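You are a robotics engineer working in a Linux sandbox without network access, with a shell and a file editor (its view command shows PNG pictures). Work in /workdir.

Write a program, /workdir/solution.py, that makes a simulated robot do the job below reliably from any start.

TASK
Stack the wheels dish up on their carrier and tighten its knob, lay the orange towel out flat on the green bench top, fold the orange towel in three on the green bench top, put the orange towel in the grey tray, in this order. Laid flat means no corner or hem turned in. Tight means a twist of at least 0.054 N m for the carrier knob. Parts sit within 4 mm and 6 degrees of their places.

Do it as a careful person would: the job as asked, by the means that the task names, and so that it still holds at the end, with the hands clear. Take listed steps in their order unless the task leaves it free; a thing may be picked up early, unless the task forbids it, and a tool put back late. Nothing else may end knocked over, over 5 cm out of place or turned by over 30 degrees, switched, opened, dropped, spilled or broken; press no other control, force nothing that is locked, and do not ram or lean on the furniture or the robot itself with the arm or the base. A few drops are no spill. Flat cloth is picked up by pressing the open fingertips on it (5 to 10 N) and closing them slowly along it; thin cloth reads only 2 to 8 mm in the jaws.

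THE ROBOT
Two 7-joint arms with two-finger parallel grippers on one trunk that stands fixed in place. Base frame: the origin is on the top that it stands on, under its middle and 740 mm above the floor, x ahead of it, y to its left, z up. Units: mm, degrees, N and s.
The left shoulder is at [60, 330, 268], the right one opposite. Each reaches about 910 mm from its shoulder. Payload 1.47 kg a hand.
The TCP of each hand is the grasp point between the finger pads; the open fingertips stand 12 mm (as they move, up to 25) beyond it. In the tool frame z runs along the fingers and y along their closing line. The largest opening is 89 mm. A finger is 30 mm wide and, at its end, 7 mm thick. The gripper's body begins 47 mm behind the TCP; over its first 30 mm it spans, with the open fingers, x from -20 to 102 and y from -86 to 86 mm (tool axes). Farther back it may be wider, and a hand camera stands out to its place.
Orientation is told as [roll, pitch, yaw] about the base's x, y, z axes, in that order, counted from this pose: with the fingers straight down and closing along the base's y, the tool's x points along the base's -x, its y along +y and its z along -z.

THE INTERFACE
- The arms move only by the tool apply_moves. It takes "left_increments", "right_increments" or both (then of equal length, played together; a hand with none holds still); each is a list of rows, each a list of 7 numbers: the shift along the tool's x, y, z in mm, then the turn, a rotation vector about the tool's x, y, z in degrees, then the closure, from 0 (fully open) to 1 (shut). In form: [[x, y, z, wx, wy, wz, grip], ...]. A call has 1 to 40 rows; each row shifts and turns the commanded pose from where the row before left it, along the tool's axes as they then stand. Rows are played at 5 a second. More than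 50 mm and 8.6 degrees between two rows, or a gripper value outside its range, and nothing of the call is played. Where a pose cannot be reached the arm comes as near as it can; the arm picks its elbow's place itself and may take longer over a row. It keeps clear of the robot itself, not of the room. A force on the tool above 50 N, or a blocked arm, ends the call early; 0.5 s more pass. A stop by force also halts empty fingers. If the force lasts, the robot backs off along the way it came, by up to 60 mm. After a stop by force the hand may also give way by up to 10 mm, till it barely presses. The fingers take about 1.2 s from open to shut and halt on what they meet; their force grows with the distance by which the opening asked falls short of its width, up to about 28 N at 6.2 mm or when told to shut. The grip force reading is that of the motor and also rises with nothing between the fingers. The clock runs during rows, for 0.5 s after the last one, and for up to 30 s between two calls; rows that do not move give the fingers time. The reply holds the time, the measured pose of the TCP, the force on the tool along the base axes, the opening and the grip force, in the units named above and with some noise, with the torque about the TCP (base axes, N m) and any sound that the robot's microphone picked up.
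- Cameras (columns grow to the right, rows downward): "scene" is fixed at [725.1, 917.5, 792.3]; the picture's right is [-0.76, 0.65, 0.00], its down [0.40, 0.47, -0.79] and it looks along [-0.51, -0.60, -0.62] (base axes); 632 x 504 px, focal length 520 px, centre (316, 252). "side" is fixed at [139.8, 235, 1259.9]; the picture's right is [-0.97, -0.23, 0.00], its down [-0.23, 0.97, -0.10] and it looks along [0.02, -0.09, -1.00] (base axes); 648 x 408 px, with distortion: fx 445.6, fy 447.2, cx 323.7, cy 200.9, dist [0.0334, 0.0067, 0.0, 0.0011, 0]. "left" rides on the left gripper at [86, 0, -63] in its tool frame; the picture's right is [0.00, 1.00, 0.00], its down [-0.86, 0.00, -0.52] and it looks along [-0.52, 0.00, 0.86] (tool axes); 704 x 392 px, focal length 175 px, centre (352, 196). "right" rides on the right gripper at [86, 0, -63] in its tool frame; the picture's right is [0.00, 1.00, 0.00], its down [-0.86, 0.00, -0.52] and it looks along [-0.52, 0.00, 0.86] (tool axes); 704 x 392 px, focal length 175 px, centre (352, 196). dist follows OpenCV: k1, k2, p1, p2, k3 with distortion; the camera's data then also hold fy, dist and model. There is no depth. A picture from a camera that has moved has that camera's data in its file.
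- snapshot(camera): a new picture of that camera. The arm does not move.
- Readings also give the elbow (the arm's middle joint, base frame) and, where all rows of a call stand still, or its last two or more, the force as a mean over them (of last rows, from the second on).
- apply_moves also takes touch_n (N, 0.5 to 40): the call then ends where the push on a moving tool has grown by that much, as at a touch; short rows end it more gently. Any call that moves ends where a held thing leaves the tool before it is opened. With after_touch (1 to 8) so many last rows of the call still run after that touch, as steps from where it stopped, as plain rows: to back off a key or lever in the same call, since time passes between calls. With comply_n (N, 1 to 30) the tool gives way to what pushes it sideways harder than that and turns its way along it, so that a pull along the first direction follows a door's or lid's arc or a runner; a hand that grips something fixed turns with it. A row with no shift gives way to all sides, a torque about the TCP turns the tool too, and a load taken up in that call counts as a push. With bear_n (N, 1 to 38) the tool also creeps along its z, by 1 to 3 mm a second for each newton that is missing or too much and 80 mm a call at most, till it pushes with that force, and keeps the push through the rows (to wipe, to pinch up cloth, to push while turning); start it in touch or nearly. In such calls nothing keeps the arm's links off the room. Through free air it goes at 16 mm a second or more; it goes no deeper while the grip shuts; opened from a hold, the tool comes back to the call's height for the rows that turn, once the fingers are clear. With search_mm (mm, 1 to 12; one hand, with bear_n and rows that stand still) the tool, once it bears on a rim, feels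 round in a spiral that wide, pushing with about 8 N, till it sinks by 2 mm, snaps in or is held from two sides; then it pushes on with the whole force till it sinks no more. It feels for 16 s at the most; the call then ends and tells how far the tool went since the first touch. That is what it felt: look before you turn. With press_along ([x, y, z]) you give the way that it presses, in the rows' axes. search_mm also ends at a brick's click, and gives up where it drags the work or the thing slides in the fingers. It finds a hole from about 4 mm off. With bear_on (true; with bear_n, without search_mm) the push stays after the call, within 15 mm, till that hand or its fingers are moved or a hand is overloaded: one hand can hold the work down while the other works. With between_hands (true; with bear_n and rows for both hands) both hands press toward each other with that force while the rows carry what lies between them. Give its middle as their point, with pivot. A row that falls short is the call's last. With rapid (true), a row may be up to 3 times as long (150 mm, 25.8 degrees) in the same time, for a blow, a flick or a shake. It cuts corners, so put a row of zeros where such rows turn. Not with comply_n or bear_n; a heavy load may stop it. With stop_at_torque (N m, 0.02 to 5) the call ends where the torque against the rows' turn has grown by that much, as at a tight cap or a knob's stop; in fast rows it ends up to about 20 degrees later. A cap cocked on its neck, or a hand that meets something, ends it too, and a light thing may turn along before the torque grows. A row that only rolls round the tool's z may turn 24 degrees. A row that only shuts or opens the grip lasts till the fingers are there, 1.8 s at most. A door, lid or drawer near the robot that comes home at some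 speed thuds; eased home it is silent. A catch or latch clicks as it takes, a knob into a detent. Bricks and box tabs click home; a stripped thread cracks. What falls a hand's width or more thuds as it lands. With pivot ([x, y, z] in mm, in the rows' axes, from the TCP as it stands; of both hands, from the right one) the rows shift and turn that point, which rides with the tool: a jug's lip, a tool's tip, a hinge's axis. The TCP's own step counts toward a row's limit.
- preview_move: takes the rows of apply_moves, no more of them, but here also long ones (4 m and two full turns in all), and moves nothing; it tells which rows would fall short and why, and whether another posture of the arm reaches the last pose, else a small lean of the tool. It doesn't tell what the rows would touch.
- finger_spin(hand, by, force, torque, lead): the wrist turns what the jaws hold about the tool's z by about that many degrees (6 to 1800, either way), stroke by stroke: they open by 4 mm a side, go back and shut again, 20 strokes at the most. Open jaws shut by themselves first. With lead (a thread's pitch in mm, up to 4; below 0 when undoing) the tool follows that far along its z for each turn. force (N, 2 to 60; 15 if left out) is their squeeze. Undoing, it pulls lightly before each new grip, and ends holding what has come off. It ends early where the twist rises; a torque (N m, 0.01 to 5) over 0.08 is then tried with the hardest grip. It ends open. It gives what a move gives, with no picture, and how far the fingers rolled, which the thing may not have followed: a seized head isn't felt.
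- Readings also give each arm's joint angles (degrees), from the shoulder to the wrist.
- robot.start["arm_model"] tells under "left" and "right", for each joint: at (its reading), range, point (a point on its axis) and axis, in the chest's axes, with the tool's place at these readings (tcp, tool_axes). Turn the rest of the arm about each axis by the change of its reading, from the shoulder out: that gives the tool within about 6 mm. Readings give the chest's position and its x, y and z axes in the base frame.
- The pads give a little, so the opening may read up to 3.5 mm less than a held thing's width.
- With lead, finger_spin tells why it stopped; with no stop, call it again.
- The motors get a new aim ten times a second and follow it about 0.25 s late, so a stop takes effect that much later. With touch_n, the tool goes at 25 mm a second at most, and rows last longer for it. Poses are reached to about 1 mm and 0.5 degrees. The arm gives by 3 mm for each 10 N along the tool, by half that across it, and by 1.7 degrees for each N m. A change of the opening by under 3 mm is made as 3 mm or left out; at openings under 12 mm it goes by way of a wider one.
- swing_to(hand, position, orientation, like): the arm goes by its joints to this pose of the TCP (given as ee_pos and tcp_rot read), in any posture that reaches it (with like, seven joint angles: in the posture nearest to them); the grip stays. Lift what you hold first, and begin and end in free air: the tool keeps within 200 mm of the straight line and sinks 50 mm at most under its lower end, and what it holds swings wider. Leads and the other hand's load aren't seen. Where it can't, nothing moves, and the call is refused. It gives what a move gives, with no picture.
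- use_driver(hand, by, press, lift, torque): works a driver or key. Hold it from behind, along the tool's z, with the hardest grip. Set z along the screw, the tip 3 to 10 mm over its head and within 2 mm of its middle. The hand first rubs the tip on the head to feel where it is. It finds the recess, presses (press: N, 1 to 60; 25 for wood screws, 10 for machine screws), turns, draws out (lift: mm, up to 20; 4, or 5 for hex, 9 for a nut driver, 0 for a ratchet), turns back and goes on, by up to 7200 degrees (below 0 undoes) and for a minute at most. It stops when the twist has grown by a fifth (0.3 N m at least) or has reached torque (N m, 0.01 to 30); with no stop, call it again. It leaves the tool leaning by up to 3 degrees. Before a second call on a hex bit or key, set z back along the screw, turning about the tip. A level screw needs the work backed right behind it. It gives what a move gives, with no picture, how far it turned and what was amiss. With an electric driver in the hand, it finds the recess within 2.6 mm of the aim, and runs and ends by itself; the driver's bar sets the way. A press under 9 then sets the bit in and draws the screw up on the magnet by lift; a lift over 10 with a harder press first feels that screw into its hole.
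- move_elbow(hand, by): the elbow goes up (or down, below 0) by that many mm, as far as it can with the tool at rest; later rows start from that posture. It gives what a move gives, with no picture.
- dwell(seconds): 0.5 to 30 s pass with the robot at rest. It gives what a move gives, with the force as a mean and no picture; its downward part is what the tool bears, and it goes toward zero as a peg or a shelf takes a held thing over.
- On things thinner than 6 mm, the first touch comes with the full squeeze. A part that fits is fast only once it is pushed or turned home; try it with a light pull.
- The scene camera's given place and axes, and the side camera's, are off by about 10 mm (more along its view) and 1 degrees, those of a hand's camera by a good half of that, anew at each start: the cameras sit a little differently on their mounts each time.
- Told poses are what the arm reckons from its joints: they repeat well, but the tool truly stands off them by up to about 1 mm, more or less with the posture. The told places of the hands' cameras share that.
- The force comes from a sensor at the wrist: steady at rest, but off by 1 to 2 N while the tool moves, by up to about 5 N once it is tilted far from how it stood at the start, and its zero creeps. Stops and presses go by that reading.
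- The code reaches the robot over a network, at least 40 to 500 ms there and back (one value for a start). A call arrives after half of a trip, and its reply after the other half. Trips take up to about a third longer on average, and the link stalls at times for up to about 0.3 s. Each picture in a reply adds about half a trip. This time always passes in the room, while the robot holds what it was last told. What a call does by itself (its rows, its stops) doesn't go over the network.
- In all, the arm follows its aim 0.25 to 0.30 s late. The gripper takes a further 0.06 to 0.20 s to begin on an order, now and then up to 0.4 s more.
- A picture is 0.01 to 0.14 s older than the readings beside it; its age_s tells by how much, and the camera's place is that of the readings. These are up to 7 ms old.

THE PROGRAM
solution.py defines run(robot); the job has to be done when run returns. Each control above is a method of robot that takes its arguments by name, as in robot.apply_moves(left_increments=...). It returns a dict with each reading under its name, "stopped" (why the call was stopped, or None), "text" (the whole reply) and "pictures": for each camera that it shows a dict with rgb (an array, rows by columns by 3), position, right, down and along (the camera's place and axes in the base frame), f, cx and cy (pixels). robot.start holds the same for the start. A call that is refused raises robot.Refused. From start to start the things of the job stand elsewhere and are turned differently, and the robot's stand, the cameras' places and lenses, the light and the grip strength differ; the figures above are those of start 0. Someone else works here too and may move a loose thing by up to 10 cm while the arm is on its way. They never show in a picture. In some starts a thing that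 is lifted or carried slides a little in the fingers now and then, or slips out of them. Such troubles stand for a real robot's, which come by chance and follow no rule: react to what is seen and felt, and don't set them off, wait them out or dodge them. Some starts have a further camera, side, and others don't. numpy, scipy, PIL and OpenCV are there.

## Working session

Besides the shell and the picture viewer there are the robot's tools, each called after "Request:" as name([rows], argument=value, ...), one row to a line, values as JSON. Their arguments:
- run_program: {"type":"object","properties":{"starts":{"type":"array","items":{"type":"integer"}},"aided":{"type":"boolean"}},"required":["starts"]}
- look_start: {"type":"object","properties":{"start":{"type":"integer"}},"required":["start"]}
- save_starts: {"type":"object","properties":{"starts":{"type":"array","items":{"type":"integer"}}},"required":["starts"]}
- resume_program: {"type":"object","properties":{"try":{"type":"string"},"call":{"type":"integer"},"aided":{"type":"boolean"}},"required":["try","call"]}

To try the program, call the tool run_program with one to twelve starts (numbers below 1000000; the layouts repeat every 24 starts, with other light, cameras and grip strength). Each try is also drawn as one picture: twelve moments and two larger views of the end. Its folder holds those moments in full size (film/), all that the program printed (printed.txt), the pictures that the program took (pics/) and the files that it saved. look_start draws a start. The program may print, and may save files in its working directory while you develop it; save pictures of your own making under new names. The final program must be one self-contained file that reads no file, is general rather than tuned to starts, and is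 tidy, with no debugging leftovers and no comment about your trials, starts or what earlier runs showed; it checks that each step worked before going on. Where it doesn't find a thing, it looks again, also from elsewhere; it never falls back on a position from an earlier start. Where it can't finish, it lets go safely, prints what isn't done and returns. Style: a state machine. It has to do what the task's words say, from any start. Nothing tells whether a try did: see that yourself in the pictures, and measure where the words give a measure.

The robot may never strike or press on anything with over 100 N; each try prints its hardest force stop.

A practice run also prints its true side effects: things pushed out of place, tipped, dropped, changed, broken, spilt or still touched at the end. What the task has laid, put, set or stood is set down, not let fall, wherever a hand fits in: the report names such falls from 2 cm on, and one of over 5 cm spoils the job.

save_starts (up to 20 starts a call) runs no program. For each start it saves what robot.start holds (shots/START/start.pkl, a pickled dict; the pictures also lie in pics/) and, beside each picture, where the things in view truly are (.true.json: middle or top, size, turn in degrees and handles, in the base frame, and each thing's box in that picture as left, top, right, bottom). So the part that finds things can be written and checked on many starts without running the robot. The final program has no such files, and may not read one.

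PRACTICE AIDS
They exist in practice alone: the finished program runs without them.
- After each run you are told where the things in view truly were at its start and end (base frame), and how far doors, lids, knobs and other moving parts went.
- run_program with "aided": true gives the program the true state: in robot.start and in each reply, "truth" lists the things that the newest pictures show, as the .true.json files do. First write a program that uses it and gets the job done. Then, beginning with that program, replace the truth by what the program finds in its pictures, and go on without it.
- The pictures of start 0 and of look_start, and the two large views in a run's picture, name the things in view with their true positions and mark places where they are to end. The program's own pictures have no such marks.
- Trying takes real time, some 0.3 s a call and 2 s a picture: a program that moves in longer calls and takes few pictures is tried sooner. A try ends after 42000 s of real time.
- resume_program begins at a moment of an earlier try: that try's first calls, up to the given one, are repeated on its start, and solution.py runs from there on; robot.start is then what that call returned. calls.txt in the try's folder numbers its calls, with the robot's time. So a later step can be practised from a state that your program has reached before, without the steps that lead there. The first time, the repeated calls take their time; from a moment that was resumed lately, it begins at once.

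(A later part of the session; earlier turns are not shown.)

```bash
cd /workdir; ls; wc -l src/*.py; cat src/a_core.py
```

```text
__pycache__
dev
pics
runs
shots
solution.py
src
start0
tmp
  438 src/a_core.py
  382 src/b_vision.py
  147 src/c_cell.py
  279 src/d_wheels.py
   10 src/f_towel.py
   48 src/z_run.py
 1304 total
"""Stack the wheels on their carrier and tighten its knob, then lay the towel out flat, fold it
in three and put it in the tray.

Units are mm, degrees and N, in the base frame. A pose is [x, y, z, heading, lean_x, lean_y]: the
TCP, the compass direction of the hand's camera side, and how far the wrist leans along x and y.
"""
import math
from collections import Counter, namedtuple
from enum import Enum, auto

import cv2
import numpy as np
from scipy.optimize import least_squares
from scipy.spatial.transform import Rotation

# The robot.
HANDS = ("left", "right")
OTHER = {"left": "right", "right": "left"}
SIDE = {"left": 1.0, "right": -1.0}
SHOULDER = {"left": np.array([60.0, 330.0, 268.0]), "right": np.array([60.0, -330.0, 268.0])}
UPPER_ARM, FOREARM, WRIST_OFFSET, HAND_LENGTH = 297.7, 351.2, 76.0, 247.0
WRIST_SPAN = (142.0, 638.0)  # least and greatest distance from the shoulder to the wrist
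ROLL_LIMIT = 165.0
ELBOW_BACK_LIMIT = -100.0  # there is a wall behind the robot
OPEN = 88.9
CAMERA = (92.0, 0.0, -72.0)  # middle of a hand camera's housing, in the tool frame

# The things.
WHEEL_COUNT, WHEEL_RADIUS, WHEEL_HEIGHT = 4, 28.0, 26.0
HUB_RADIUS, HUB_HEIGHT = 22.5, 25.5
KNOB_RADIUS, KNOB_HEIGHT, KNOB_NECK, THREAD_PITCH = 14.5, 18.0, 5.0, 1.25
FOOT_RADIUS, FOOT_HEIGHT, ROD_TOP = 45.0, 14.0, 127.0
STACK_TOP = FOOT_HEIGHT + WHEEL_COUNT * WHEEL_HEIGHT
TOWEL_LENGTH, TOWEL_WIDTH = 320.0, 255.0
TRAY_LENGTH, TRAY_WIDTH, TRAY_HEIGHT, TRAY_FLOOR = 330.0, 200.0, 25.0, 4.0


class Setback(Exception):
    """A step went wrong in a way that is worth another attempt."""


# ---------------------------------------------------------------------------------- geometry

def wrap(angle, period=360.0):
    return (angle + period / 2) % period - period / 2


def length(vector):
    return np.linalg.norm(vector, axis=-1)


def unit(vector):
    return vector / np.maximum(length(vector), 1e-9)[..., None]


def compass(angle):
    return np.stack([np.cos(np.radians(angle)), np.sin(np.radians(angle))], axis=-1)


def bearing(vector):
    return np.degrees(np.arctan2(vector[..., 1], vector[..., 0]))


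def azimuth(hand, point):
    return bearing(point[..., :2] - SHOULDER[hand][:2])


def at_height(point, z):
    return np.array([point[0], point[1], z], float)


def shifted(pose, shift):
    """The pose moved by an (x, y) or (x, y, z) shift."""
    moved = np.array(pose, float)
    moved[..., :len(shift)] += shift
    return moved


def raised(pose, by):
    return shifted(pose, (0.0, 0.0, by))


def axes_of(pose):
    """The tool's axes, as columns, for one pose or an array of them."""
    flat = np.reshape(pose, (-1, 6))
    cos, sin = compass(flat[:, 3]).T
    zero = np.zeros(len(flat))
    upright = np.stack([cos, sin, zero, sin, -cos, zero, zero, zero, zero - 1], -1).reshape(-1, 3, 3)
    lean = Rotation.from_rotvec(np.stack([-flat[:, 5], flat[:, 4], zero], -1), degrees=True)
    return (lean.as_matrix() @ upright).reshape(np.shape(pose)[:-1] + (3, 3))


def pose_of(position, axes):
    up = -axes[:, 2]
    lean = unit(up[:2]) * math.degrees(math.atan2(length(up[:2]), up[2]))
    side = Rotation.from_rotvec([lean[1], -lean[0], 0.0], degrees=True).apply(axes[:, 0])
    return np.array([*position, bearing(side), *lean])


def pose_holding(point, offset, heading, lean=(0.0, 0.0)):
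    """The pose(s) at which the tool-frame point `offset` lies at `point`."""
    shape = np.broadcast_shapes(np.shape(point)[:-1], np.shape(heading), np.shape(lean)[:-1])
    pose = np.zeros(shape + (6,))
    pose[..., 3], pose[..., 4:] = heading, lean
    pose[..., :3] = point - point_on(pose, offset)
    return pose


def point_on(pose, offset):
    """Where the tool-frame point `offset` lies at this pose."""
    return pose[..., :3] + (axes_of(pose) @ np.asarray(offset, float)[..., None])[..., 0]


def offset_of(pose, point):
    return axes_of(pose).T @ (point - pose[:3])


def tip_length(opening):
    """How far the fingertips stand beyond the TCP; they swing out on 55 mm links."""
    return math.sqrt(55.0 ** 2 - (opening / 2 - 9.0) ** 2) - 30.0


def resampled(path, count):
    """`count` evenly numbered points along a sequence of poses or points."""
    path = np.asarray(path, float)
    where = np.linspace(0, len(path) - 1, count)
    return np.stack([np.interp(where, np.arange(len(path)), column) for column in path.T], -1)


# --------------------------------------------------------------------------- room for the arms

class Block(namedtuple("Block", "centre radius top half angle", defaults=((0.0, 0.0), 0.0))):
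    """An upright obstacle: a rectangle with the given half sides, grown by a radius."""

    def gap(self, points):
        """Distance in plan from the points to the outline, negative inside."""
        along = compass(self.angle)
        x, y = points[..., 0] - self.centre[0], points[..., 1] - self.centre[1]
        u = np.abs(x * along[0] + y * along[1]) - self.half[0]
        v = np.abs(y * along[0] - x * along[1]) - self.half[1]
        return corner_distance(u, v) - self.radius

    def distance(self, points):
        return corner_distance(self.gap(points), points[..., 2] - self.top)


def corner_distance(u, v):
    return np.hypot(np.maximum(u, 0), np.maximum(v, 0)) + np.minimum(np.maximum(u, v), 0)


TRUNK = [Block((0.0, 0.0), 26.0, 1500.0), Block((0.0, 0.0), 48.0, 100.0),
         Block((-12.0, 0.0), 4.0, 130.0, (78.0, 26.0))]
PEDESTALS = [Block(SHOULDER[hand][:2], radius, top) for hand in HANDS
             for radius, top in ((50.0, 320.0), (64.0, 12.0))]


def hand_balls(opening, load):
    """Balls [x, y, z, radius] in the tool frame that cover the hand, its camera and a round load."""
    y, z = opening / 2, tip_length(opening)
    balls = [(*CAMERA, 28), (58, 0, -103, 18), (-48, 0, -105, 30),
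             (0, 0, -145, 48), (0, 0, -200, 48), (0, 0, -250, 50)] + ([(0, 0, 19, load)] if load else [])
    for s in (-1, 1):
        balls += [(8, s * (y + 4), z - 7, 7), (-8, s * (y + 4), z - 7, 7), (0, s * (y + 7), z - 30, 15),
                  (0, s * (y + 20), z - 58, 22), (0, s * 25, -85, 38)]
    return np.array(balls, float)


def posture(hand, pose, axes):
    """Wrist and elbow of the elbow-up posture, and the mm of reach that it has to spare."""
    shoulder, tool_z = SHOULDER[hand], axes[..., 2]
    heel = pose[..., :3] - HAND_LENGTH * tool_z
    outward = unit((heel - shoulder) * [1, 1, 0])
    wrist = heel - WRIST_OFFSET * unit(outward - (outward * tool_z).sum(-1, keepdims=True) * tool_z)
    span, ahead = length(wrist - shoulder), ((wrist - shoulder) * outward).sum(-1)
    bend = np.arccos(np.clip((UPPER_ARM ** 2 + span ** 2 - FOREARM ** 2) / (2 * UPPER_ARM * span), -1, 1))
    rise = (np.arctan2(wrist[..., 2] - shoulder[2], ahead) + bend)[..., None]
    elbow = shoulder + UPPER_ARM * (np.cos(rise) * outward + np.sin(rise) * [0, 0, 1])
    spare = np.minimum.reduce([span - WRIST_SPAN[0], WRIST_SPAN[1] - span, ahead - 110.0,
                               elbow[..., 0] - ELBOW_BACK_LIMIT - 5.0])
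    return wrist, elbow, spare


class Body:
    """One arm as a set of balls, at a pose or an array of poses."""

    def __init__(self, hand, pose, opening, load=0.0):
        self.hand, self.pose = hand, pose
        axes, balls = axes_of(pose), hand_balls(opening, load)
        wrist, elbow, self.spare = posture(hand, pose, axes)
        links = [wrist + 60.0 * SIDE[hand] * np.cross([0, 0, 1], unit(wrist - SHOULDER[hand]))]
        links += [wrist + t * (elbow - wrist) for t in (0.0, 0.25, 0.5, 0.75, 1.0)]
        links += [elbow + t * (SHOULDER[hand] - elbow) for t in (0.3, 0.6, 1.0)]
        self.in_hand = len(balls)
        self.centres = np.concatenate([pose[..., None, :3] + balls[:, :3] @ np.swapaxes(axes, -1, -2),
                                       np.stack(links, -2)], -2)
        self.radii = np.concatenate([balls[:, 3], [55, 58, 58, 58, 62, 68, 62, 62, 90]])

    def room(self, blocks):
        """The least margin at each pose: of reach, of wrist roll and to the obstacles."""
        count = self.in_hand
        hand, radii = self.centres[..., :count, :], self.radii[:count]
        heel = hand[..., 5, :]
        margins = [self.spare, ROLL_LIMIT - np.abs(self.pose[..., 3] - azimuth(self.hand, heel)),
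                   hand[..., 0, 2] - radii[0], (hand[..., 0] - radii).min(-1) - ELBOW_BACK_LIMIT + 50.0,
                   (length(hand - SHOULDER[self.hand]) - radii).min(-1) - 90.0,
                   (length(hand - SHOULDER[OTHER[self.hand]] - [0, 0, 30]) - radii).min(-1) - 105.0]
        margins += [(block.distance(self.centres) - self.radii).min(-1) for block in TRUNK]
        margins += [(block.distance(hand) - radii).min(-1) for block in PEDESTALS + list(blocks)]
        return np.minimum.reduce(margins)

    def gap_to(self, other):
        apart = length(self.centres[..., :, None, :] - other.centres[..., None, :, :])
        return (apart - self.radii[:, None] - other.radii).min((-1, -2))


def easy_lean(hand, points, offset, most=(50.0, 35.0)):
    """The least lean, toward the shoulder or away from it, that brings the points within easy reach."""
    points = np.asarray(points, float)
    amounts = np.arange(-most[0], most[1] + 1.0, 2.5)
    toward = azimuth(hand, points)[..., None]
    poses = pose_holding(points[..., None, :], offset, toward, compass(toward) * amounts[:, None])
    spare = posture(hand, poses, axes_of(poses))[2]
    best = np.argmax(np.minimum(spare, 22.0) - 0.05 * np.abs(amounts), axis=-1)
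    return compass(toward[..., 0]) * amounts[best][..., None]


def arc(hand, start, goal, bulge):
    """Poses from start to goal that go round the shoulder rather than past it."""
    def polar(pose):
        angle = azimuth(hand, pose)
        return [angle, length(pose[:2] - SHOULDER[hand][:2]), pose[2], pose[3],
                pose[4:] @ compass(angle), pose[4:] @ compass(angle + 90)]

    count = 2 + int(max(length(goal[:3] - start[:3]) / 55.0, length(goal[3:] - start[3:]) / 20.0, bulge / 20.0))
    angle, reach, z, heading, out, across = resampled([polar(start), polar(goal)], count).T
    reach = reach + bulge * np.sin(np.linspace(0, math.pi, count))
    lean = compass(angle) * out[:, None] + compass(angle + 90) * across[:, None]
    return np.column_stack([SHOULDER[hand][:2] + compass(angle) * reach[:, None], z, heading, lean])


def routes(hand, start, goal):
    """Ways from start to goal, the shortest first."""
    for level in (0.0, 125.0, 205.0, 280.0):
        if 0.0 < level <= min(start[2], goal[2]):
            continue
        first, last = (raised(pose, max(0.0, level - pose[2])) for pose in (start, goal))
        climb = resampled([start, first], 1 + math.ceil((first[2] - start[2]) / 55.0))
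        sink = resampled([last, goal], 1 + math.ceil((last[2] - goal[2]) / 55.0))
        for bulge in (0.0, 80.0, 160.0, -80.0):
            yield np.concatenate([climb[:-1], arc(hand, first, last, bulge), sink[1:]])


# ------------------------------------------------------------------------------------ motion

class Linkage:
    """Foresees how an arm's joints follow the tool, each step with the least change of angles."""

    def __init__(self, model, chest):
        self.rest, self.axes = np.array(model["at"]), unit(np.array(model["axis"]))
        self.points = np.array(model["point"]) + chest
        self.tcp, self.tool_axes = np.array(model["tcp"]) + chest, np.array(model["tool_axes"]).T

    def frames(self, angles):
        """A point on each joint's axis, these axes, the TCP and the tool's axes."""
        turn, shift, points, axes = np.eye(3), np.zeros(3), [], []
        joints = Rotation.from_rotvec(self.axes * (angles - self.rest)[:, None], degrees=True).as_matrix()
        for point, axis, joint in zip(self.points, self.axes, joints):
            points.append(turn @ point + shift)
            axes.append(turn @ axis)
            turn, shift = turn @ joint, shift + turn @ (point - joint @ point)
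        return np.array(points), np.array(axes), turn @ self.tcp + shift, turn @ self.tool_axes

    def clear_steps(self, angles, poses):
        """How many steps the arm can take along the poses before its elbow nears the wall."""
        angles = np.array(angles, float)
        limit = min(ELBOW_BACK_LIMIT, self.frames(angles)[0][3, 0] - 3.0)
        for index, (pose, goal) in enumerate(zip(poses[1:], axes_of(poses[1:]))):
            for part in (0.34, 0.5, 1.0):
                points, axes, tcp, tool_axes = self.frames(angles)
                lack = np.concatenate([pose[:3] - tcp, Rotation.from_matrix(goal @ tool_axes.T).as_rotvec()])
                rates = np.vstack([np.cross(axes, tcp - points).T, axes.T])
                angles += part * np.degrees(np.linalg.pinv(rates) @ lack).clip(-30.0, 30.0)
            if self.frames(angles)[0][3, 0] < limit:
                return index
        return len(poses) - 1


class Arms:
    """Moves the two arms by poses in the base frame and keeps their latest readings."""

    def __init__(self, robot):
        self.robot, self.reading = robot, robot.start
        self.linkage = {hand: Linkage(robot.start["arm_model"][hand], robot.start["chest position"]) for hand in HANDS}
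        self.aim = {hand: self.pose(hand) for hand in HANDS}
        self.opening = {hand: self.width(hand) for hand in HANDS}

    def pose(self, hand):
        turn = Rotation.from_euler("xyz", self.reading[hand + "_tcp_rot"], degrees=True)
        pose = pose_of(self.reading[hand + "_ee_pos"], turn.as_matrix() * [-1, 1, -1])
        by_joint = azimuth(hand, pose) + SIDE[hand] * self.reading[hand + "_joint angles"][6]
        pose[3] = by_joint + wrap(pose[3] - by_joint)
        return pose

    def width(self, hand):
        return float(np.clip(self.reading[hand + "_gripper_width"], 0.0, OPEN))

    def force(self, hand):
        return np.array(self.reading.get(hand + "_mean force", self.reading[hand + "_contact_force"]))

    def body(self, hand):
        return Body(hand, self.aim[hand], self.width(hand))

    def note(self, reply, hands=()):
        """Take in a reply. A hand that was stopped or fell short goes on from where it is."""
        self.reading = reply
        for hand in hands:
            pose = self.pose(hand)
            if reply["stopped"] or length(pose - self.aim[hand]) > 8.0:
                self.aim[hand] = pose
        return reply["stopped"]

    def take_over(self, reply, hand):
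        """Go on from wherever a built-in skill has left the hand."""
        self.reading = reply
        self.aim[hand] = self.pose(hand)

    def rest(self, seconds):
        self.note(self.robot.dwell(seconds=seconds))

    def follow(self, paths, opening=None, step=40.0, turn=8.0, **options):
        """Lead each hand through its poses, in step with the other. Returns why it stopped, or None.

        `opening` and `step` (mm a row) are one value, or one for each pose.
        """
        count = len(next(iter(paths.values())))
        steps = np.broadcast_to(step, count)
        tracks = {hand: [np.append(self.aim[hand], self.opening[hand])] for hand in paths}
        for index in range(count):
            goals = {hand: np.append(path[index], self.opening[hand] if opening is None
                                     else np.broadcast_to(opening, count)[index]) for hand, path in paths.items()}
            changes = [goals[hand] - tracks[hand][-1] for hand in paths]
            rows = max(max(length(c[:3]) / steps[index], length(c[3:6]) / turn) for c in changes)
            for hand, track in tracks.items():
                track.extend(resampled([track[-1], goals[hand]], max(1, math.ceil(rows - 1e-6)) + 1)[1:])
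        return self.play({hand: np.array(track) for hand, track in tracks.items()}, options)

    def play(self, tracks, options):
        """Send the tracks in calls of up to 40 rows, raising an elbow where it would swing back too far."""
        first, last, lifted = 0, len(next(iter(tracks.values()))) - 1, set()
        while first < last:
            clear = {hand: self.linkage[hand].clear_steps(self.reading[hand + "_joint angles"], track[first:first + 41, :6])
                     for hand, track in tracks.items()}
            cramped = min(clear, key=clear.get)
            if clear[cramped] == 0:
                if (cramped, first) in lifted:
                    return f"the {cramped} elbow has no room"
                lifted.add((cramped, first))
                self.take_over(self.robot.move_elbow(hand=cramped, by=250), cramped)
                tracks[cramped][first, :6] = self.aim[cramped]
                continue
            pieces = {hand: track[first:first + clear[cramped] + 1] for hand, track in tracks.items()}
            rows = {hand + "_increments": self.rows(piece) for hand, piece in pieces.items()}
            reply = self.robot.apply_moves(**rows, **options)
            for hand, piece in pieces.items():
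                self.aim[hand], self.opening[hand] = piece[-1, :6].copy(), piece[-1, 6]
            if self.note(reply, tracks):
                return reply["stopped"]
            first += clear[cramped]
        return None

    @staticmethod
    def rows(track):
        axes = axes_of(track[:, :6])
        into_tool = np.swapaxes(axes[:-1], 1, 2)
        shifts = (into_tool @ np.diff(track[:, :3], axis=0)[..., None])[..., 0]
        turns = Rotation.from_matrix(into_tool @ axes[1:]).as_rotvec(degrees=True)
        closures = np.clip(1.0 - track[1:, 6] / OPEN, 0.0, 1.0)
        return np.column_stack([shifts, turns, closures]).round(4).tolist()

    def move(self, hand, *poses, **how):
        return self.follow({hand: poses}, **how)

    def grip(self, hand, opening):
        return self.move(hand, self.aim[hand], opening=opening)

    def settle(self, hand, pose):
        """Go to a nearby pose in free air and work off what the arm lacks of it."""
        self.move(hand, pose, step=15.0)
        lack = pose - self.pose(hand)
        if length(lack[:2]) > 1.5 or length(lack[4:]) > 1.0:
            self.move(hand, self.aim[hand] + 0.7 * lack)

    def route(self, hand, goal, blocks, opening, load, other):
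        """The first way to the goal with room to spare, else the roomiest: (margin, poses)."""
        best = (-math.inf, None)
        for path in routes(hand, self.aim[hand], goal):
            body = Body(hand, resampled(path, 3 * len(path) - 2), opening, load)
            room = np.minimum(body.room(blocks), body.gap_to(other))
            margin = room.min() - min(room[0] - 2.0, room[-1] - 2.0, 12.0)
            if margin > best[0]:
                best = (margin, path)
            if margin >= 0.0:
                break
        return best

    def travel(self, goals, blocks, opening=None, load=0.0):
        """Bring one hand or both through free air to their goals."""
        if not goals:
            return
        wide = {hand: max(self.width(hand), opening or 0.0) for hand in HANDS}
        now = {hand: self.body(hand) for hand in HANDS}
        then = {hand: Body(hand, goals[hand], wide[hand]) if hand in goals else now[hand] for hand in HANDS}

        def way(hand, bodies):
            return self.route(hand, goals[hand], blocks, wide[hand], load, bodies[OTHER[hand]])

        late = {hand: way(hand, then) for hand in goals}
        count = max(len(path) for _, path in late.values())
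        stages = [{hand: resampled(path, count) for hand, (_, path) in late.items()}]
        margin = min(margin for margin, _ in late.values())
        if len(goals) == 2:
            gaps = Body("left", stages[0]["left"], wide["left"]).gap_to(Body("right", stages[0]["right"], wide["right"]))
            if gaps.min() < min(gaps[0], gaps[-1], 40.0) - 2.0 or margin < 0.0:
                early = {hand: way(hand, now) for hand in HANDS}
                lead = max(HANDS, key=lambda hand: min(early[hand][0], late[OTHER[hand]][0]))
                margin = min(early[lead][0], late[OTHER[lead]][0])
                stages = [{lead: early[lead][1]}, {OTHER[lead]: late[OTHER[lead]][1]}]
        if margin < -9.0:
            raise Setback("there is no clear way for the arm")
        pace = dict(step=45.0, turn=15.0) if load else dict(step=70.0, turn=23.0)
        for stage in stages:
            paths = {hand: [*path[1:], path[-1]] for hand, path in stage.items()}
            stopped = self.follow(paths, opening, rapid=True, **pace)
            if stopped:
                raise Setback(stopped)
        for hand, goal in goals.items():
            if length(self.pose(hand) - goal) > 8.0:
                raise Setback(f"the {hand} arm fell short of its goal")
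```

```bash
cd /workdir; cat src/c_cell.py src/z_run.py src/f_towel.py
```

```text
# ------------------------------------------------------------------------- what is on the bench

HEADINGS = np.arange(-150.0, 151.0, 7.5)  # counted from the direction in which the arm points
MID_BENCH = np.array([340.0, 0.0])


def upright_over(hand, point, z, roll=0.0):
    return np.array([point[0], point[1], z, azimuth(hand, point) + roll, 0.0, 0.0])


def within_reach(hand, point, nearest, farthest):
    """The point, moved along the line from the shoulder until it lies at a fitting distance."""
    away = point[:2] - SHOULDER[hand][:2]
    return SHOULDER[hand][:2] + unit(away) * np.clip(length(away), nearest, farthest)


def parked(hand):
    return upright_over(hand, SHOULDER[hand][:2] + 430.0 * compass(46.0 * SIDE[hand]), 240.0)


class Cell:
    """What is known of the things on the bench, and the means to look at them again."""

    def __init__(self, robot):
        self.robot, self.arms, self.hand_eye = robot, Arms(robot), HandEye()
        self.bench = self.carrier = self.knob = self.tray = self.towel = None
        self.wheels, self.stacked, self.surveys = [], 0, 0

    def look(self, hand):
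        return View(self.robot.snapshot(camera=hand)["pictures"][hand], self.hand_eye.mount[hand])

    def blocks(self, but=None):
        """The rigid things as obstacles, but for the one at the given place."""
        blocks = [Block(wheel, WHEEL_RADIUS, WHEEL_HEIGHT) for wheel in self.wheels]
        if self.knob is not None:
            blocks.append(Block(self.knob, KNOB_RADIUS, KNOB_HEIGHT))
        if self.carrier is not None:
            blocks += [Block(self.carrier, FOOT_RADIUS, FOOT_HEIGHT),
                       Block(self.carrier, WHEEL_RADIUS, hub_level(self.stacked)),
                       Block(self.carrier, KNOB_RADIUS, STACK_TOP + KNOB_HEIGHT)]
        if self.tray is not None:
            blocks += tray_walls(self.tray)
        return [block for block in blocks if but is None or length(block.centre - but) > 1.0]

    def go(self, goals, **how):
        """Bring the hands to their goals; a hand without one waits at the side."""
        idle = {hand: parked(hand) for hand in HANDS
                if hand not in goals and length(self.arms.aim[hand] - parked(hand)) > 10.0}
        self.arms.travel({**idle, **goals}, self.blocks(), **how)

    def free_hands(self):
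        """Open the hands where they are and draw them up clear of the things."""
        for hand in HANDS:
            aim = self.arms.aim[hand]
            self.arms.move(hand, aim, raised(aim, np.clip(175.0 - aim[2], 0.0, 70.0)),
                           opening=min(self.arms.width(hand) + 24.0, OPEN), step=20.0)

    def look_down_on(self, hand, point, z):
        """Look at the point from above, with the hand turned as little as need be."""
        over = within_reach(hand, point, 310.0, 640.0)
        poses = np.array([upright_over(hand, over + shift, z, roll)
                          for shift in ((0, 0), (70, 0), (140, 0)) for roll in HEADINGS])
        beside = ((point - poses[:, :2]) * compass(poses[:, 3])).sum(-1)
        score = (np.minimum(Body(hand, poses, OPEN).room(self.blocks()), 20.0) - 0.07 * np.abs(beside)
                 - 0.03 * length(poses[:, :2] - point) - 0.02 * np.abs(poses[:, 3] - self.arms.aim[hand][3]))
        self.go({hand: poses[score.argmax()]}, opening=OPEN)
        return self.look(hand)

    def nearer_hand(self, point):
        return min(HANDS, key=lambda hand: abs(length(point - SHOULDER[hand][:2]) - 380.0))

    def survey(self):
        """Look over the whole bench, each time from other places."""
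        ahead, roll = [(365.0, 0.0), (330.0, 90.0), (430.0, -45.0)][self.surveys % 3]
        self.surveys += 1
        pictures = []
        for middle in (165.0, -165.0):
            self.go({hand: np.array([ahead, middle + 285.0 * SIDE[hand], 320.0, roll * SIDE[hand], 0.0, 0.0])
                     for hand in HANDS}, opening=OPEN)
            pictures += [(hand, self.look(hand).picture) for hand in HANDS]
        self.take_stock(pictures)
        for hand in reversed(HANDS):
            if self.wheels and not self.hand_eye.is_known(hand):
                self.calibrate(hand)
                self.take_stock(pictures)

    def take_stock(self, pictures):
        views = [View(picture, self.hand_eye.mount[hand]) for hand, picture in pictures]
        self.bench = Bench(views)

        def best_first(finder):
            found = [(fit, view) for view in views for fit in finder(view, self.bench)]
            found.sort(key=lambda pair: length(pair[0].centre - pair[1].position[:2]) - 400.0 * pair[0].share)
            return [fit for fit, _ in found]

        self.carrier = next((fit.centre for fit in best_first(find_carriers)), None)
        self.knob = next((fit.centre for fit in best_first(find_knobs)), None)
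        self.towel = next((fit.centre for fit in best_first(find_towels)), None)
        self.tray = next(iter(best_first(find_trays)), None)
        self.wheels = []
        for fit in best_first(self.loose_hubs):
            if all(length(fit.centre - wheel) > 45.0 for wheel in self.wheels):
                self.wheels.append(fit.centre)

    def loose_hubs(self, view, bench):
        fits = find_hubs(view, bench)
        if self.carrier is None or not self.stacked:
            return fits
        top = view.on_plane(view.project(at_height(self.carrier, hub_level(self.stacked))), HUB_HEIGHT)
        return [fit for fit in fits if length(fit.centre - top) > 35.0]

    def calibrate(self, hand):
        wheel = min(self.wheels, key=lambda wheel: length(wheel - (380.0, 130.0 * SIDE[hand])))
        over = within_reach(hand, np.maximum(wheel, (290.0, -np.inf)), 330.0, 620.0)
        for z, roll in ((250.0, 0.0), (165.0, 110.0), (165.0, 0.0), (165.0, -110.0)):
            self.go({hand: upright_over(hand, over, z, roll)})
            view = self.look(hand)
            self.hand_eye.learn(hand, view, self.loose_hubs(view, self.bench))

    def see_wheel(self, hand, near):
        """Where the wheel that was last seen at `near` lies now, or None."""
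        view = self.look(hand)
        self.hand_eye.learn(hand, view, self.loose_hubs(view, self.bench))
        seen = [fit.centre for fit in self.loose_hubs(View(view.picture, self.hand_eye.mount[hand]), self.bench)]
        self.wheels = [wheel for wheel in self.wheels if length(wheel - near) > 1.0]
        fresh = [place for place in seen if length(place - near) < 150.0
                 and all(length(place - wheel) > WHEEL_RADIUS for wheel in self.wheels)]
        found = min(fresh, key=lambda place: length(place - near), default=None)
        if found is not None:
            self.wheels.append(found)
        return found

    def see_knob(self, hand, near):
        fits = find_knobs(self.look(hand), self.bench)
        self.knob = min((fit.centre for fit in fits), key=lambda place: length(place - near), default=None)
        return self.knob

    def see_carrier(self, view):
        """Note where the carrier stands now; tell whether it is in the view."""
        fits = [fit_foot(view, self.carrier)]
        if not is_foot(view, fits[0], 0.45):
            fits = find_carriers(view, self.bench)
        if fits:
            self.carrier = min(fits, key=lambda fit: length(fit.centre - self.carrier)).centre
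        return bool(fits)


# ----------------------------------------------------------------------------- state machine

MOST_SETBACKS = 14
MOST_VISITS = 24  # of any one state


class Job:
    def __init__(self, robot):
        self.robot, self.cell = robot, Cell(robot)
        self.carrier, self.towel = CarrierWork(self.cell), TowelWork(self.cell)
        self.handlers = {
            State.SURVEY: self.survey,
            State.CHECK_CARRIER: self.carrier.check_carrier,
            State.PICK_PART: self.carrier.pick_part,
            State.SET_ASIDE: self.carrier.set_aside,
            State.BRING_OVER_ROD: self.carrier.bring_over_rod,
            State.THREAD_WHEEL: self.carrier.thread_wheel,
            State.START_KNOB: self.carrier.start_knob,
            State.TIGHTEN_KNOB: self.carrier.tighten_knob,
            State.CHECK_TOWEL: self.towel.check_towel,
        }

    def survey(self):
        self.cell.survey()
        if self.carrier.knob_is_tight:
            return State.CHECK_TOWEL
        if self.cell.carrier is None:
            raise Setback("the carrier is not in view")
        return State.CHECK_CARRIER

    def run(self):
        state, visits, setbacks = State.SURVEY, Counter(), 0
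        while state is not State.DONE and setbacks <= MOST_SETBACKS and visits[state] < MOST_VISITS:
            visits[state] += 1
            print("DEV", state.name, self.robot.n, self.cell.arms.reading["clock"], self.cell.stacked, self.cell.carrier)
            try:
                state = self.handlers[state]()
            except (Setback, self.robot.Refused) as trouble:
                print(f"{state.name}: {trouble}")
                setbacks, state = setbacks + 1, State.SURVEY
                self.cell.free_hands()
        self.cell.go({})


def run(robot):
    Job(robot).run()


class TowelWork:
    def __init__(self, cell):
        self.cell = cell

    def check_towel(self):
        cell = self.cell
        cell.look_down_on(cell.nearer_hand(cell.towel), cell.towel, 230.0)
        return State.DONE
```

```bash
cd /workdir; cat src/d_wheels.py
```

```text
# ------------------------------------------------------------------------- the wheels and knob

class State(Enum):
    SURVEY = auto()
    CHECK_CARRIER = auto()
    PICK_PART = auto()
    SET_ASIDE = auto()
    BRING_OVER_ROD = auto()
    THREAD_WHEEL = auto()
    START_KNOB = auto()
    TIGHTEN_KNOB = auto()
    CHECK_TOWEL = auto()
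    SPREAD_TOWEL = auto()
    FOLD_TOWEL = auto()
    STOW_TOWEL = auto()
    CHECK_TRAY = auto()
    DONE = auto()


# A kind of part: its size, where its middle lies in the jaws, and how wide they open round it.
Part = namedtuple("Part", "name radius height offset opening mask")
WHEEL = Part("wheel", WHEEL_RADIUS, WHEEL_HEIGHT, (-1.0, 0.0, 18.5), OPEN, View.hub_mask)
KNOB = Part("knob", KNOB_RADIUS, KNOB_HEIGHT, (0.0, 0.0, 20.0), 62.0, View.knob_mask)
Grasp = namedtuple("Grasp", "part hand tilt")

ROD_CLEARING_TILT = 22.0  # lets the rod pass the palm while the lower two wheels go down
ANY_TILT = (0.0, 11.0, -12.0, ROD_CLEARING_TILT, -25.0, 32.0)
KNOB_TORQUE = 0.1
THREAD_TURNS = 6.3


def grasp_offset(grasp):
    """Where the part's middle lies in the tool frame; a steep grasp keeps the fingertips off the bench."""
    part, slant = grasp.part, math.radians(abs(grasp.tilt))
    deepest = (part.height / 2 - 2.5 - 15.0 * math.sin(slant)) / math.cos(slant)
    return part.offset[:2] + (max(part.offset[2], tip_length(2 * part.radius) - deepest),)


def grasp_pose(grasp, place, bottom, heading):
    """The pose(s) that hold the part level over the place, with its underside at the given height."""
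    middle = at_height(place, bottom + grasp.part.height / 2)
    return pose_holding(middle, grasp_offset(grasp), heading, compass(heading) * grasp.tilt)


class CarrierWork:
    """The states that stack the wheels and screw the knob down."""

    def __init__(self, cell):
        self.cell, self.arms = cell, cell.arms
        self.grasp = self.held_outline = None
        self.knob_is_on = self.knob_is_tight = False

    # Planning.

    def best_heading(self, grasp, place, bottoms):
        """(room, heading) for holding the part over the place at each of the heights."""
        headings = azimuth(grasp.hand, place) + HEADINGS
        present = self.arms.aim[grasp.hand][3]
        headings[np.abs(headings - present).argmin()] = np.clip(present, headings[0], headings[-1])
        poses = np.stack([grasp_pose(grasp, place, bottom, headings) for bottom in bottoms])
        blocks = self.cell.blocks(but=place)
        room = Body(grasp.hand, poses, grasp.part.opening).room(blocks).min(0)
        score = np.minimum(room, 24.0) - 0.02 * np.abs(headings - present)
        if self.cell.towel is not None:
            heap = Block(self.cell.towel, 140.0, 60.0)
            score += 0.1 * np.minimum(heap.distance(point_on(poses[0], CAMERA)) - 30.0, 0.0)
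        return room[score.argmax()], headings[score.argmax()]

    def pick_heading(self, grasp, place):
        return self.best_heading(grasp, place, (0.0, 50.0))

    def rod_heading(self, grasp):
        seat = FOOT_HEIGHT + self.cell.stacked * WHEEL_HEIGHT
        return self.best_heading(grasp, self.cell.carrier, (seat, ROD_TOP + 20.0))

    def tilts_for_rod(self):
        if self.cell.stacked == WHEEL_COUNT:
            return (0.0,)
        return (ROD_CLEARING_TILT,) if self.cell.stacked < 2 else ANY_TILT[:-1]

    def choose_grasp(self):
        """(grasp, place, whether the part can go to the rod in that grasp)."""
        part, places = (KNOB, [self.cell.knob]) if self.cell.stacked == WHEEL_COUNT else (WHEEL, self.cell.wheels)
        grasps = [Grasp(part, hand, tilt) for hand in HANDS for tilt in ANY_TILT]
        at_rod = {grasp: self.rod_heading(grasp)[0] for grasp in grasps if grasp.tilt in self.tilts_for_rod()}
        enough = min(max(at_rod.values()) - 1.0, 6.0)
        options = []
        for grasp in grasps:
            for place in places:
                room = self.pick_heading(grasp, place)[0]
                direct = at_rod.get(grasp, -math.inf) >= enough and room >= 4.0
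                score = (100.0 * direct + min(room, at_rod[grasp] if direct else room, 20.0) - 0.1 * abs(grasp.tilt)
                         - 0.01 * length(place - self.cell.carrier) - 0.005 * length(place - self.arms.aim[grasp.hand][:2]))
                options.append((score, grasp, place, direct))
        return max(options, key=lambda option: option[0])[1:]

    # Sensing.

    def holds_part(self):
        return abs(self.arms.width(self.grasp.hand) - 2 * self.grasp.part.radius) < 5.0

    def outline_in_jaws(self, view):
        """Middle and spread, in pixels, of the held part's coloured face."""
        middle = view.project(point_on(self.arms.pose(self.grasp.hand), np.add(grasp_offset(self.grasp), (0, 0, -10))))
        patches = [patch for patch in blobs(self.grasp.part.mask(view), 150) if length(patch.mean(0) - middle) < 22.0]
        if not patches:
            return np.full(4, np.nan)
        patch = min(patches, key=lambda patch: length(patch.mean(0) - middle))
        return np.concatenate([patch.mean(0), 2.0 * patch.std(0)])

    def underside(self):
        return point_on(self.arms.pose(self.grasp.hand), grasp_offset(self.grasp))[2] - self.grasp.part.height / 2

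    def lower_to(self, bottom, step, force):
        hand = self.grasp.hand
        drop = self.underside() - bottom + self.arms.aim[hand][2] - self.arms.pose(hand)[2]
        return self.arms.move(hand, raised(self.arms.aim[hand], -drop), step=step, touch_n=force)

    def let_go(self, rise):
        hand, opening = self.grasp.hand, min(2 * self.grasp.part.radius + 22.0, OPEN)
        self.arms.move(hand, self.arms.aim[hand], raised(self.arms.aim[hand], rise), opening=opening, step=25.0)

    # States.

    def check_carrier(self):
        cell = self.cell
        hand = self.grasp.hand if self.grasp else cell.nearer_hand(cell.carrier)
        view = cell.look_down_on(hand, cell.carrier, 205.0)
        if not cell.see_carrier(view):
            raise Setback("the carrier is not where it was")
        cell.stacked = count_stack(view, cell.carrier)
        self.knob_is_on = any(ring_share(view, view.knob_mask(), cell.carrier, 10.0, STACK_TOP + KNOB_HEIGHT + rise) > 0.7
                              for rise in (0.0, 8.0)) and cell.stacked == WHEEL_COUNT
        if self.knob_is_on:
            return State.CHECK_TOWEL if self.knob_is_tight else State.TIGHTEN_KNOB
        self.knob_is_tight = False
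        if cell.stacked < WHEEL_COUNT and not cell.wheels:
            raise Setback("no loose wheel is in view")
        if cell.stacked == WHEEL_COUNT and cell.knob is None:
            raise Setback("the knob is not in view")
        return State.PICK_PART

    def pick_part(self):
        cell, arms = self.cell, self.arms
        grasp, place, direct = self.choose_grasp()
        part, hand = grasp.part, grasp.hand
        heading = self.pick_heading(grasp, place)[1]
        cell.go({hand: grasp_pose(grasp, place, 42.0, heading)}, opening=part.opening)
        seen = (cell.see_wheel if part is WHEEL else cell.see_knob)(hand, place)
        if seen is None:
            raise Setback(f"the {part.name} is not where it was")
        if length(seen - place) > 9.0:
            return State.PICK_PART
        self.grasp, pose = grasp, grasp_pose(grasp, seen, 0.0, heading)
        arms.settle(hand, raised(pose, 24.0))
        if arms.move(hand, raised(arms.aim[hand], -24.0), step=5.0, touch_n=4.0):
            arms.move(hand, raised(pose, 42.0))
            return State.PICK_PART
        arms.grip(hand, 0.0)
        if not self.holds_part():
            self.let_go(42.0)
            return State.PICK_PART
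        self.held_outline = self.outline_in_jaws(cell.look(hand))
        cell.wheels = [wheel for wheel in cell.wheels if length(wheel - seen) > 1.0]
        cell.knob = None if part is KNOB else cell.knob
        arms.move(hand, raised(pose, 50.0), step=20.0)
        return State.BRING_OVER_ROD if direct else State.SET_ASIDE

    def set_aside(self):
        """Set the part down on a free spot that both arms reach, to take it up anew."""
        if not self.holds_part():
            raise Setback(f"the {self.grasp.part.name} slipped out")
        cell, grasp = self.cell, self.grasp
        spots = level_grid((230.0, -260.0), (451.0, 421.0), 20.0, 0.0).reshape(-1, 3)[:, :2]
        around = cell.blocks() + ([] if cell.towel is None else [Block(cell.towel, 150.0, 60.0)])
        around += [] if cell.tray is None else [tray_outline(cell.tray)]
        free = np.minimum.reduce([block.gap(spots) for block in around] + [cell.bench.margin(spots)])
        merit = np.minimum(free, 95.0) - 0.08 * length(spots - MID_BENCH)
        spot = max(spots[np.argsort(-merit)[:12]], key=lambda spot: min(self.pick_heading(grasp, spot)[0], 10.0))
        cell.go({grasp.hand: grasp_pose(grasp, spot, 50.0, self.pick_heading(grasp, spot)[1])}, load=grasp.part.radius)
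        self.lower_to(8.0, 5.0, 4.0) or self.lower_to(-8.0, 2.0, 3.0)
        self.let_go(60.0)
        if grasp.part is WHEEL:
            cell.wheels.append(spot)
        else:
            cell.knob = spot
        return State.PICK_PART

    def bring_over_rod(self):
        if not self.holds_part():
            raise Setback(f"the {self.grasp.part.name} slipped out")
        cell, grasp = self.cell, self.grasp
        expected, heading = cell.carrier, self.rod_heading(grasp)[1]
        cell.go({grasp.hand: grasp_pose(grasp, expected, ROD_TOP + 24.0, heading)}, load=grasp.part.radius)
        view = cell.look(grasp.hand)
        slid = np.abs(self.outline_in_jaws(view) - self.held_outline).max()
        print("DEV slid", slid, self.held_outline)
        if not slid < 2.5 or not cell.see_carrier(view):
            return State.SET_ASIDE
        if length(cell.carrier - expected) > 9.0:
            return State.BRING_OVER_ROD
        self.arms.settle(grasp.hand, grasp_pose(grasp, cell.carrier, ROD_TOP + 5.0, heading))
        return State.THREAD_WHEEL if grasp.part is WHEEL else State.START_KNOB

    def thread_wheel(self):
        arms, hand = self.arms, self.grasp.hand
        seat = FOOT_HEIGHT + self.cell.stacked * WHEEL_HEIGHT
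        over_rod = raised(arms.aim[hand], 19.0)
        if self.lower_to(max(ROD_TOP - 24.0, seat + 6.0), 3.0, 4.0) and self.holds_part():
            arms.move(hand, *[arms.aim[hand]] * 5, bear_n=8.0, search_mm=5.0)
        if self.holds_part() and self.underside() > seat + 1.0:
            self.lower_to(seat + 5.0, 5.0, 8.0)
            self.lower_to(seat - 4.0, 1.5, 3.0)
        if not self.holds_part():
            self.let_go(over_rod[2] - arms.aim[hand][2])
            raise Setback("the wheel slipped out")
        if self.underside() > seat + 9.0:
            arms.move(hand, raised(arms.aim[hand], over_rod[2] - arms.aim[hand][2]), step=10.0)
            return State.SET_ASIDE
        self.let_go(over_rod[2] - arms.aim[hand][2])
        return State.CHECK_CARRIER

    def start_knob(self):
        """Set the knob on the rod and run it most of the way down, in long strokes of the wrist."""
        arms, hand = self.arms, self.grasp.hand
        first, last = self.stroke_range(hand, arms.aim[hand])
        self.roll_to(first)
        touched = self.lower_to(ROD_TOP - 8.0, 1.5, 3.0)
        if not self.holds_part():
            raise Setback("the knob slipped out")
        if not touched:
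            arms.move(hand, raised(arms.aim[hand], 32.0))
            return State.SET_ASIDE
        to_turn = 360.0 * (THREAD_TURNS - 0.6)
        while True:
            stroke = min(last - first, to_turn)
            to_turn -= stroke
            stopped = self.roll_to(first + stroke, sink=THREAD_PITCH * stroke / 360.0, stop_at_torque=1.5 * KNOB_TORQUE)
            arms.grip(hand, 2 * KNOB_RADIUS + 15.0)
            if stopped or to_turn < 1.0:
                return State.TIGHTEN_KNOB
            self.roll_to(first)
            arms.grip(hand, 0.0)
            if not self.holds_part():
                self.let_go(40.0)
                raise Setback("the knob came off the rod")

    def tighten_knob(self):
        cell, arms = self.cell, self.arms
        self.grasp = self.grasp if self.grasp and self.grasp.part is KNOB else max(
            (Grasp(KNOB, hand, 0.0) for hand in HANDS), key=lambda grasp: self.rod_heading(grasp)[0])
        hand = self.grasp.hand
        if length(arms.aim[hand][:2] - cell.carrier) > 4.0 or self.underside() > ROD_TOP:
            over = grasp_pose(self.grasp, cell.carrier, ROD_TOP + 30.0, self.rod_heading(self.grasp)[1])
            cell.go({hand: over}, opening=KNOB.opening)
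            arms.settle(hand, over)
            self.lower_to(STACK_TOP + 2.0, 5.0, 4.0)
        self.roll_to(np.mean(self.stroke_range(hand, arms.aim[hand])))
        reply = cell.robot.finger_spin(hand=hand, by=1080, force=15, torque=KNOB_TORQUE, lead=THREAD_PITCH)
        arms.take_over(reply, hand)
        self.knob_is_tight = "twist" in (reply["stopped"] or "")
        self.let_go(40.0)
        return State.CHECK_CARRIER

    def stroke_range(self, hand, pose):
        """The headings between which the upright hand can roll freely at this pose."""
        turns = np.arange(-360.0, 361.0, 6.0)
        poses = np.tile(pose, (len(turns), 1))
        poses[:, 3] += turns
        room = Body(hand, poses, 2 * KNOB_RADIUS + 15.0).room(self.cell.blocks(but=self.cell.carrier))
        barred = turns[room < min(room[len(turns) // 2] - 2.0, 8.0)]
        return pose[3] + barred[barred < 0].max() + 6.0, pose[3] + barred[barred > 0].min() - 6.0

    def roll_to(self, heading, sink=0.0, **options):
        pose = raised(self.arms.aim[self.grasp.hand], -sink)
        pose[3] = heading
        return self.arms.move(self.grasp.hand, pose, turn=23.0, rapid=True, **options)
```

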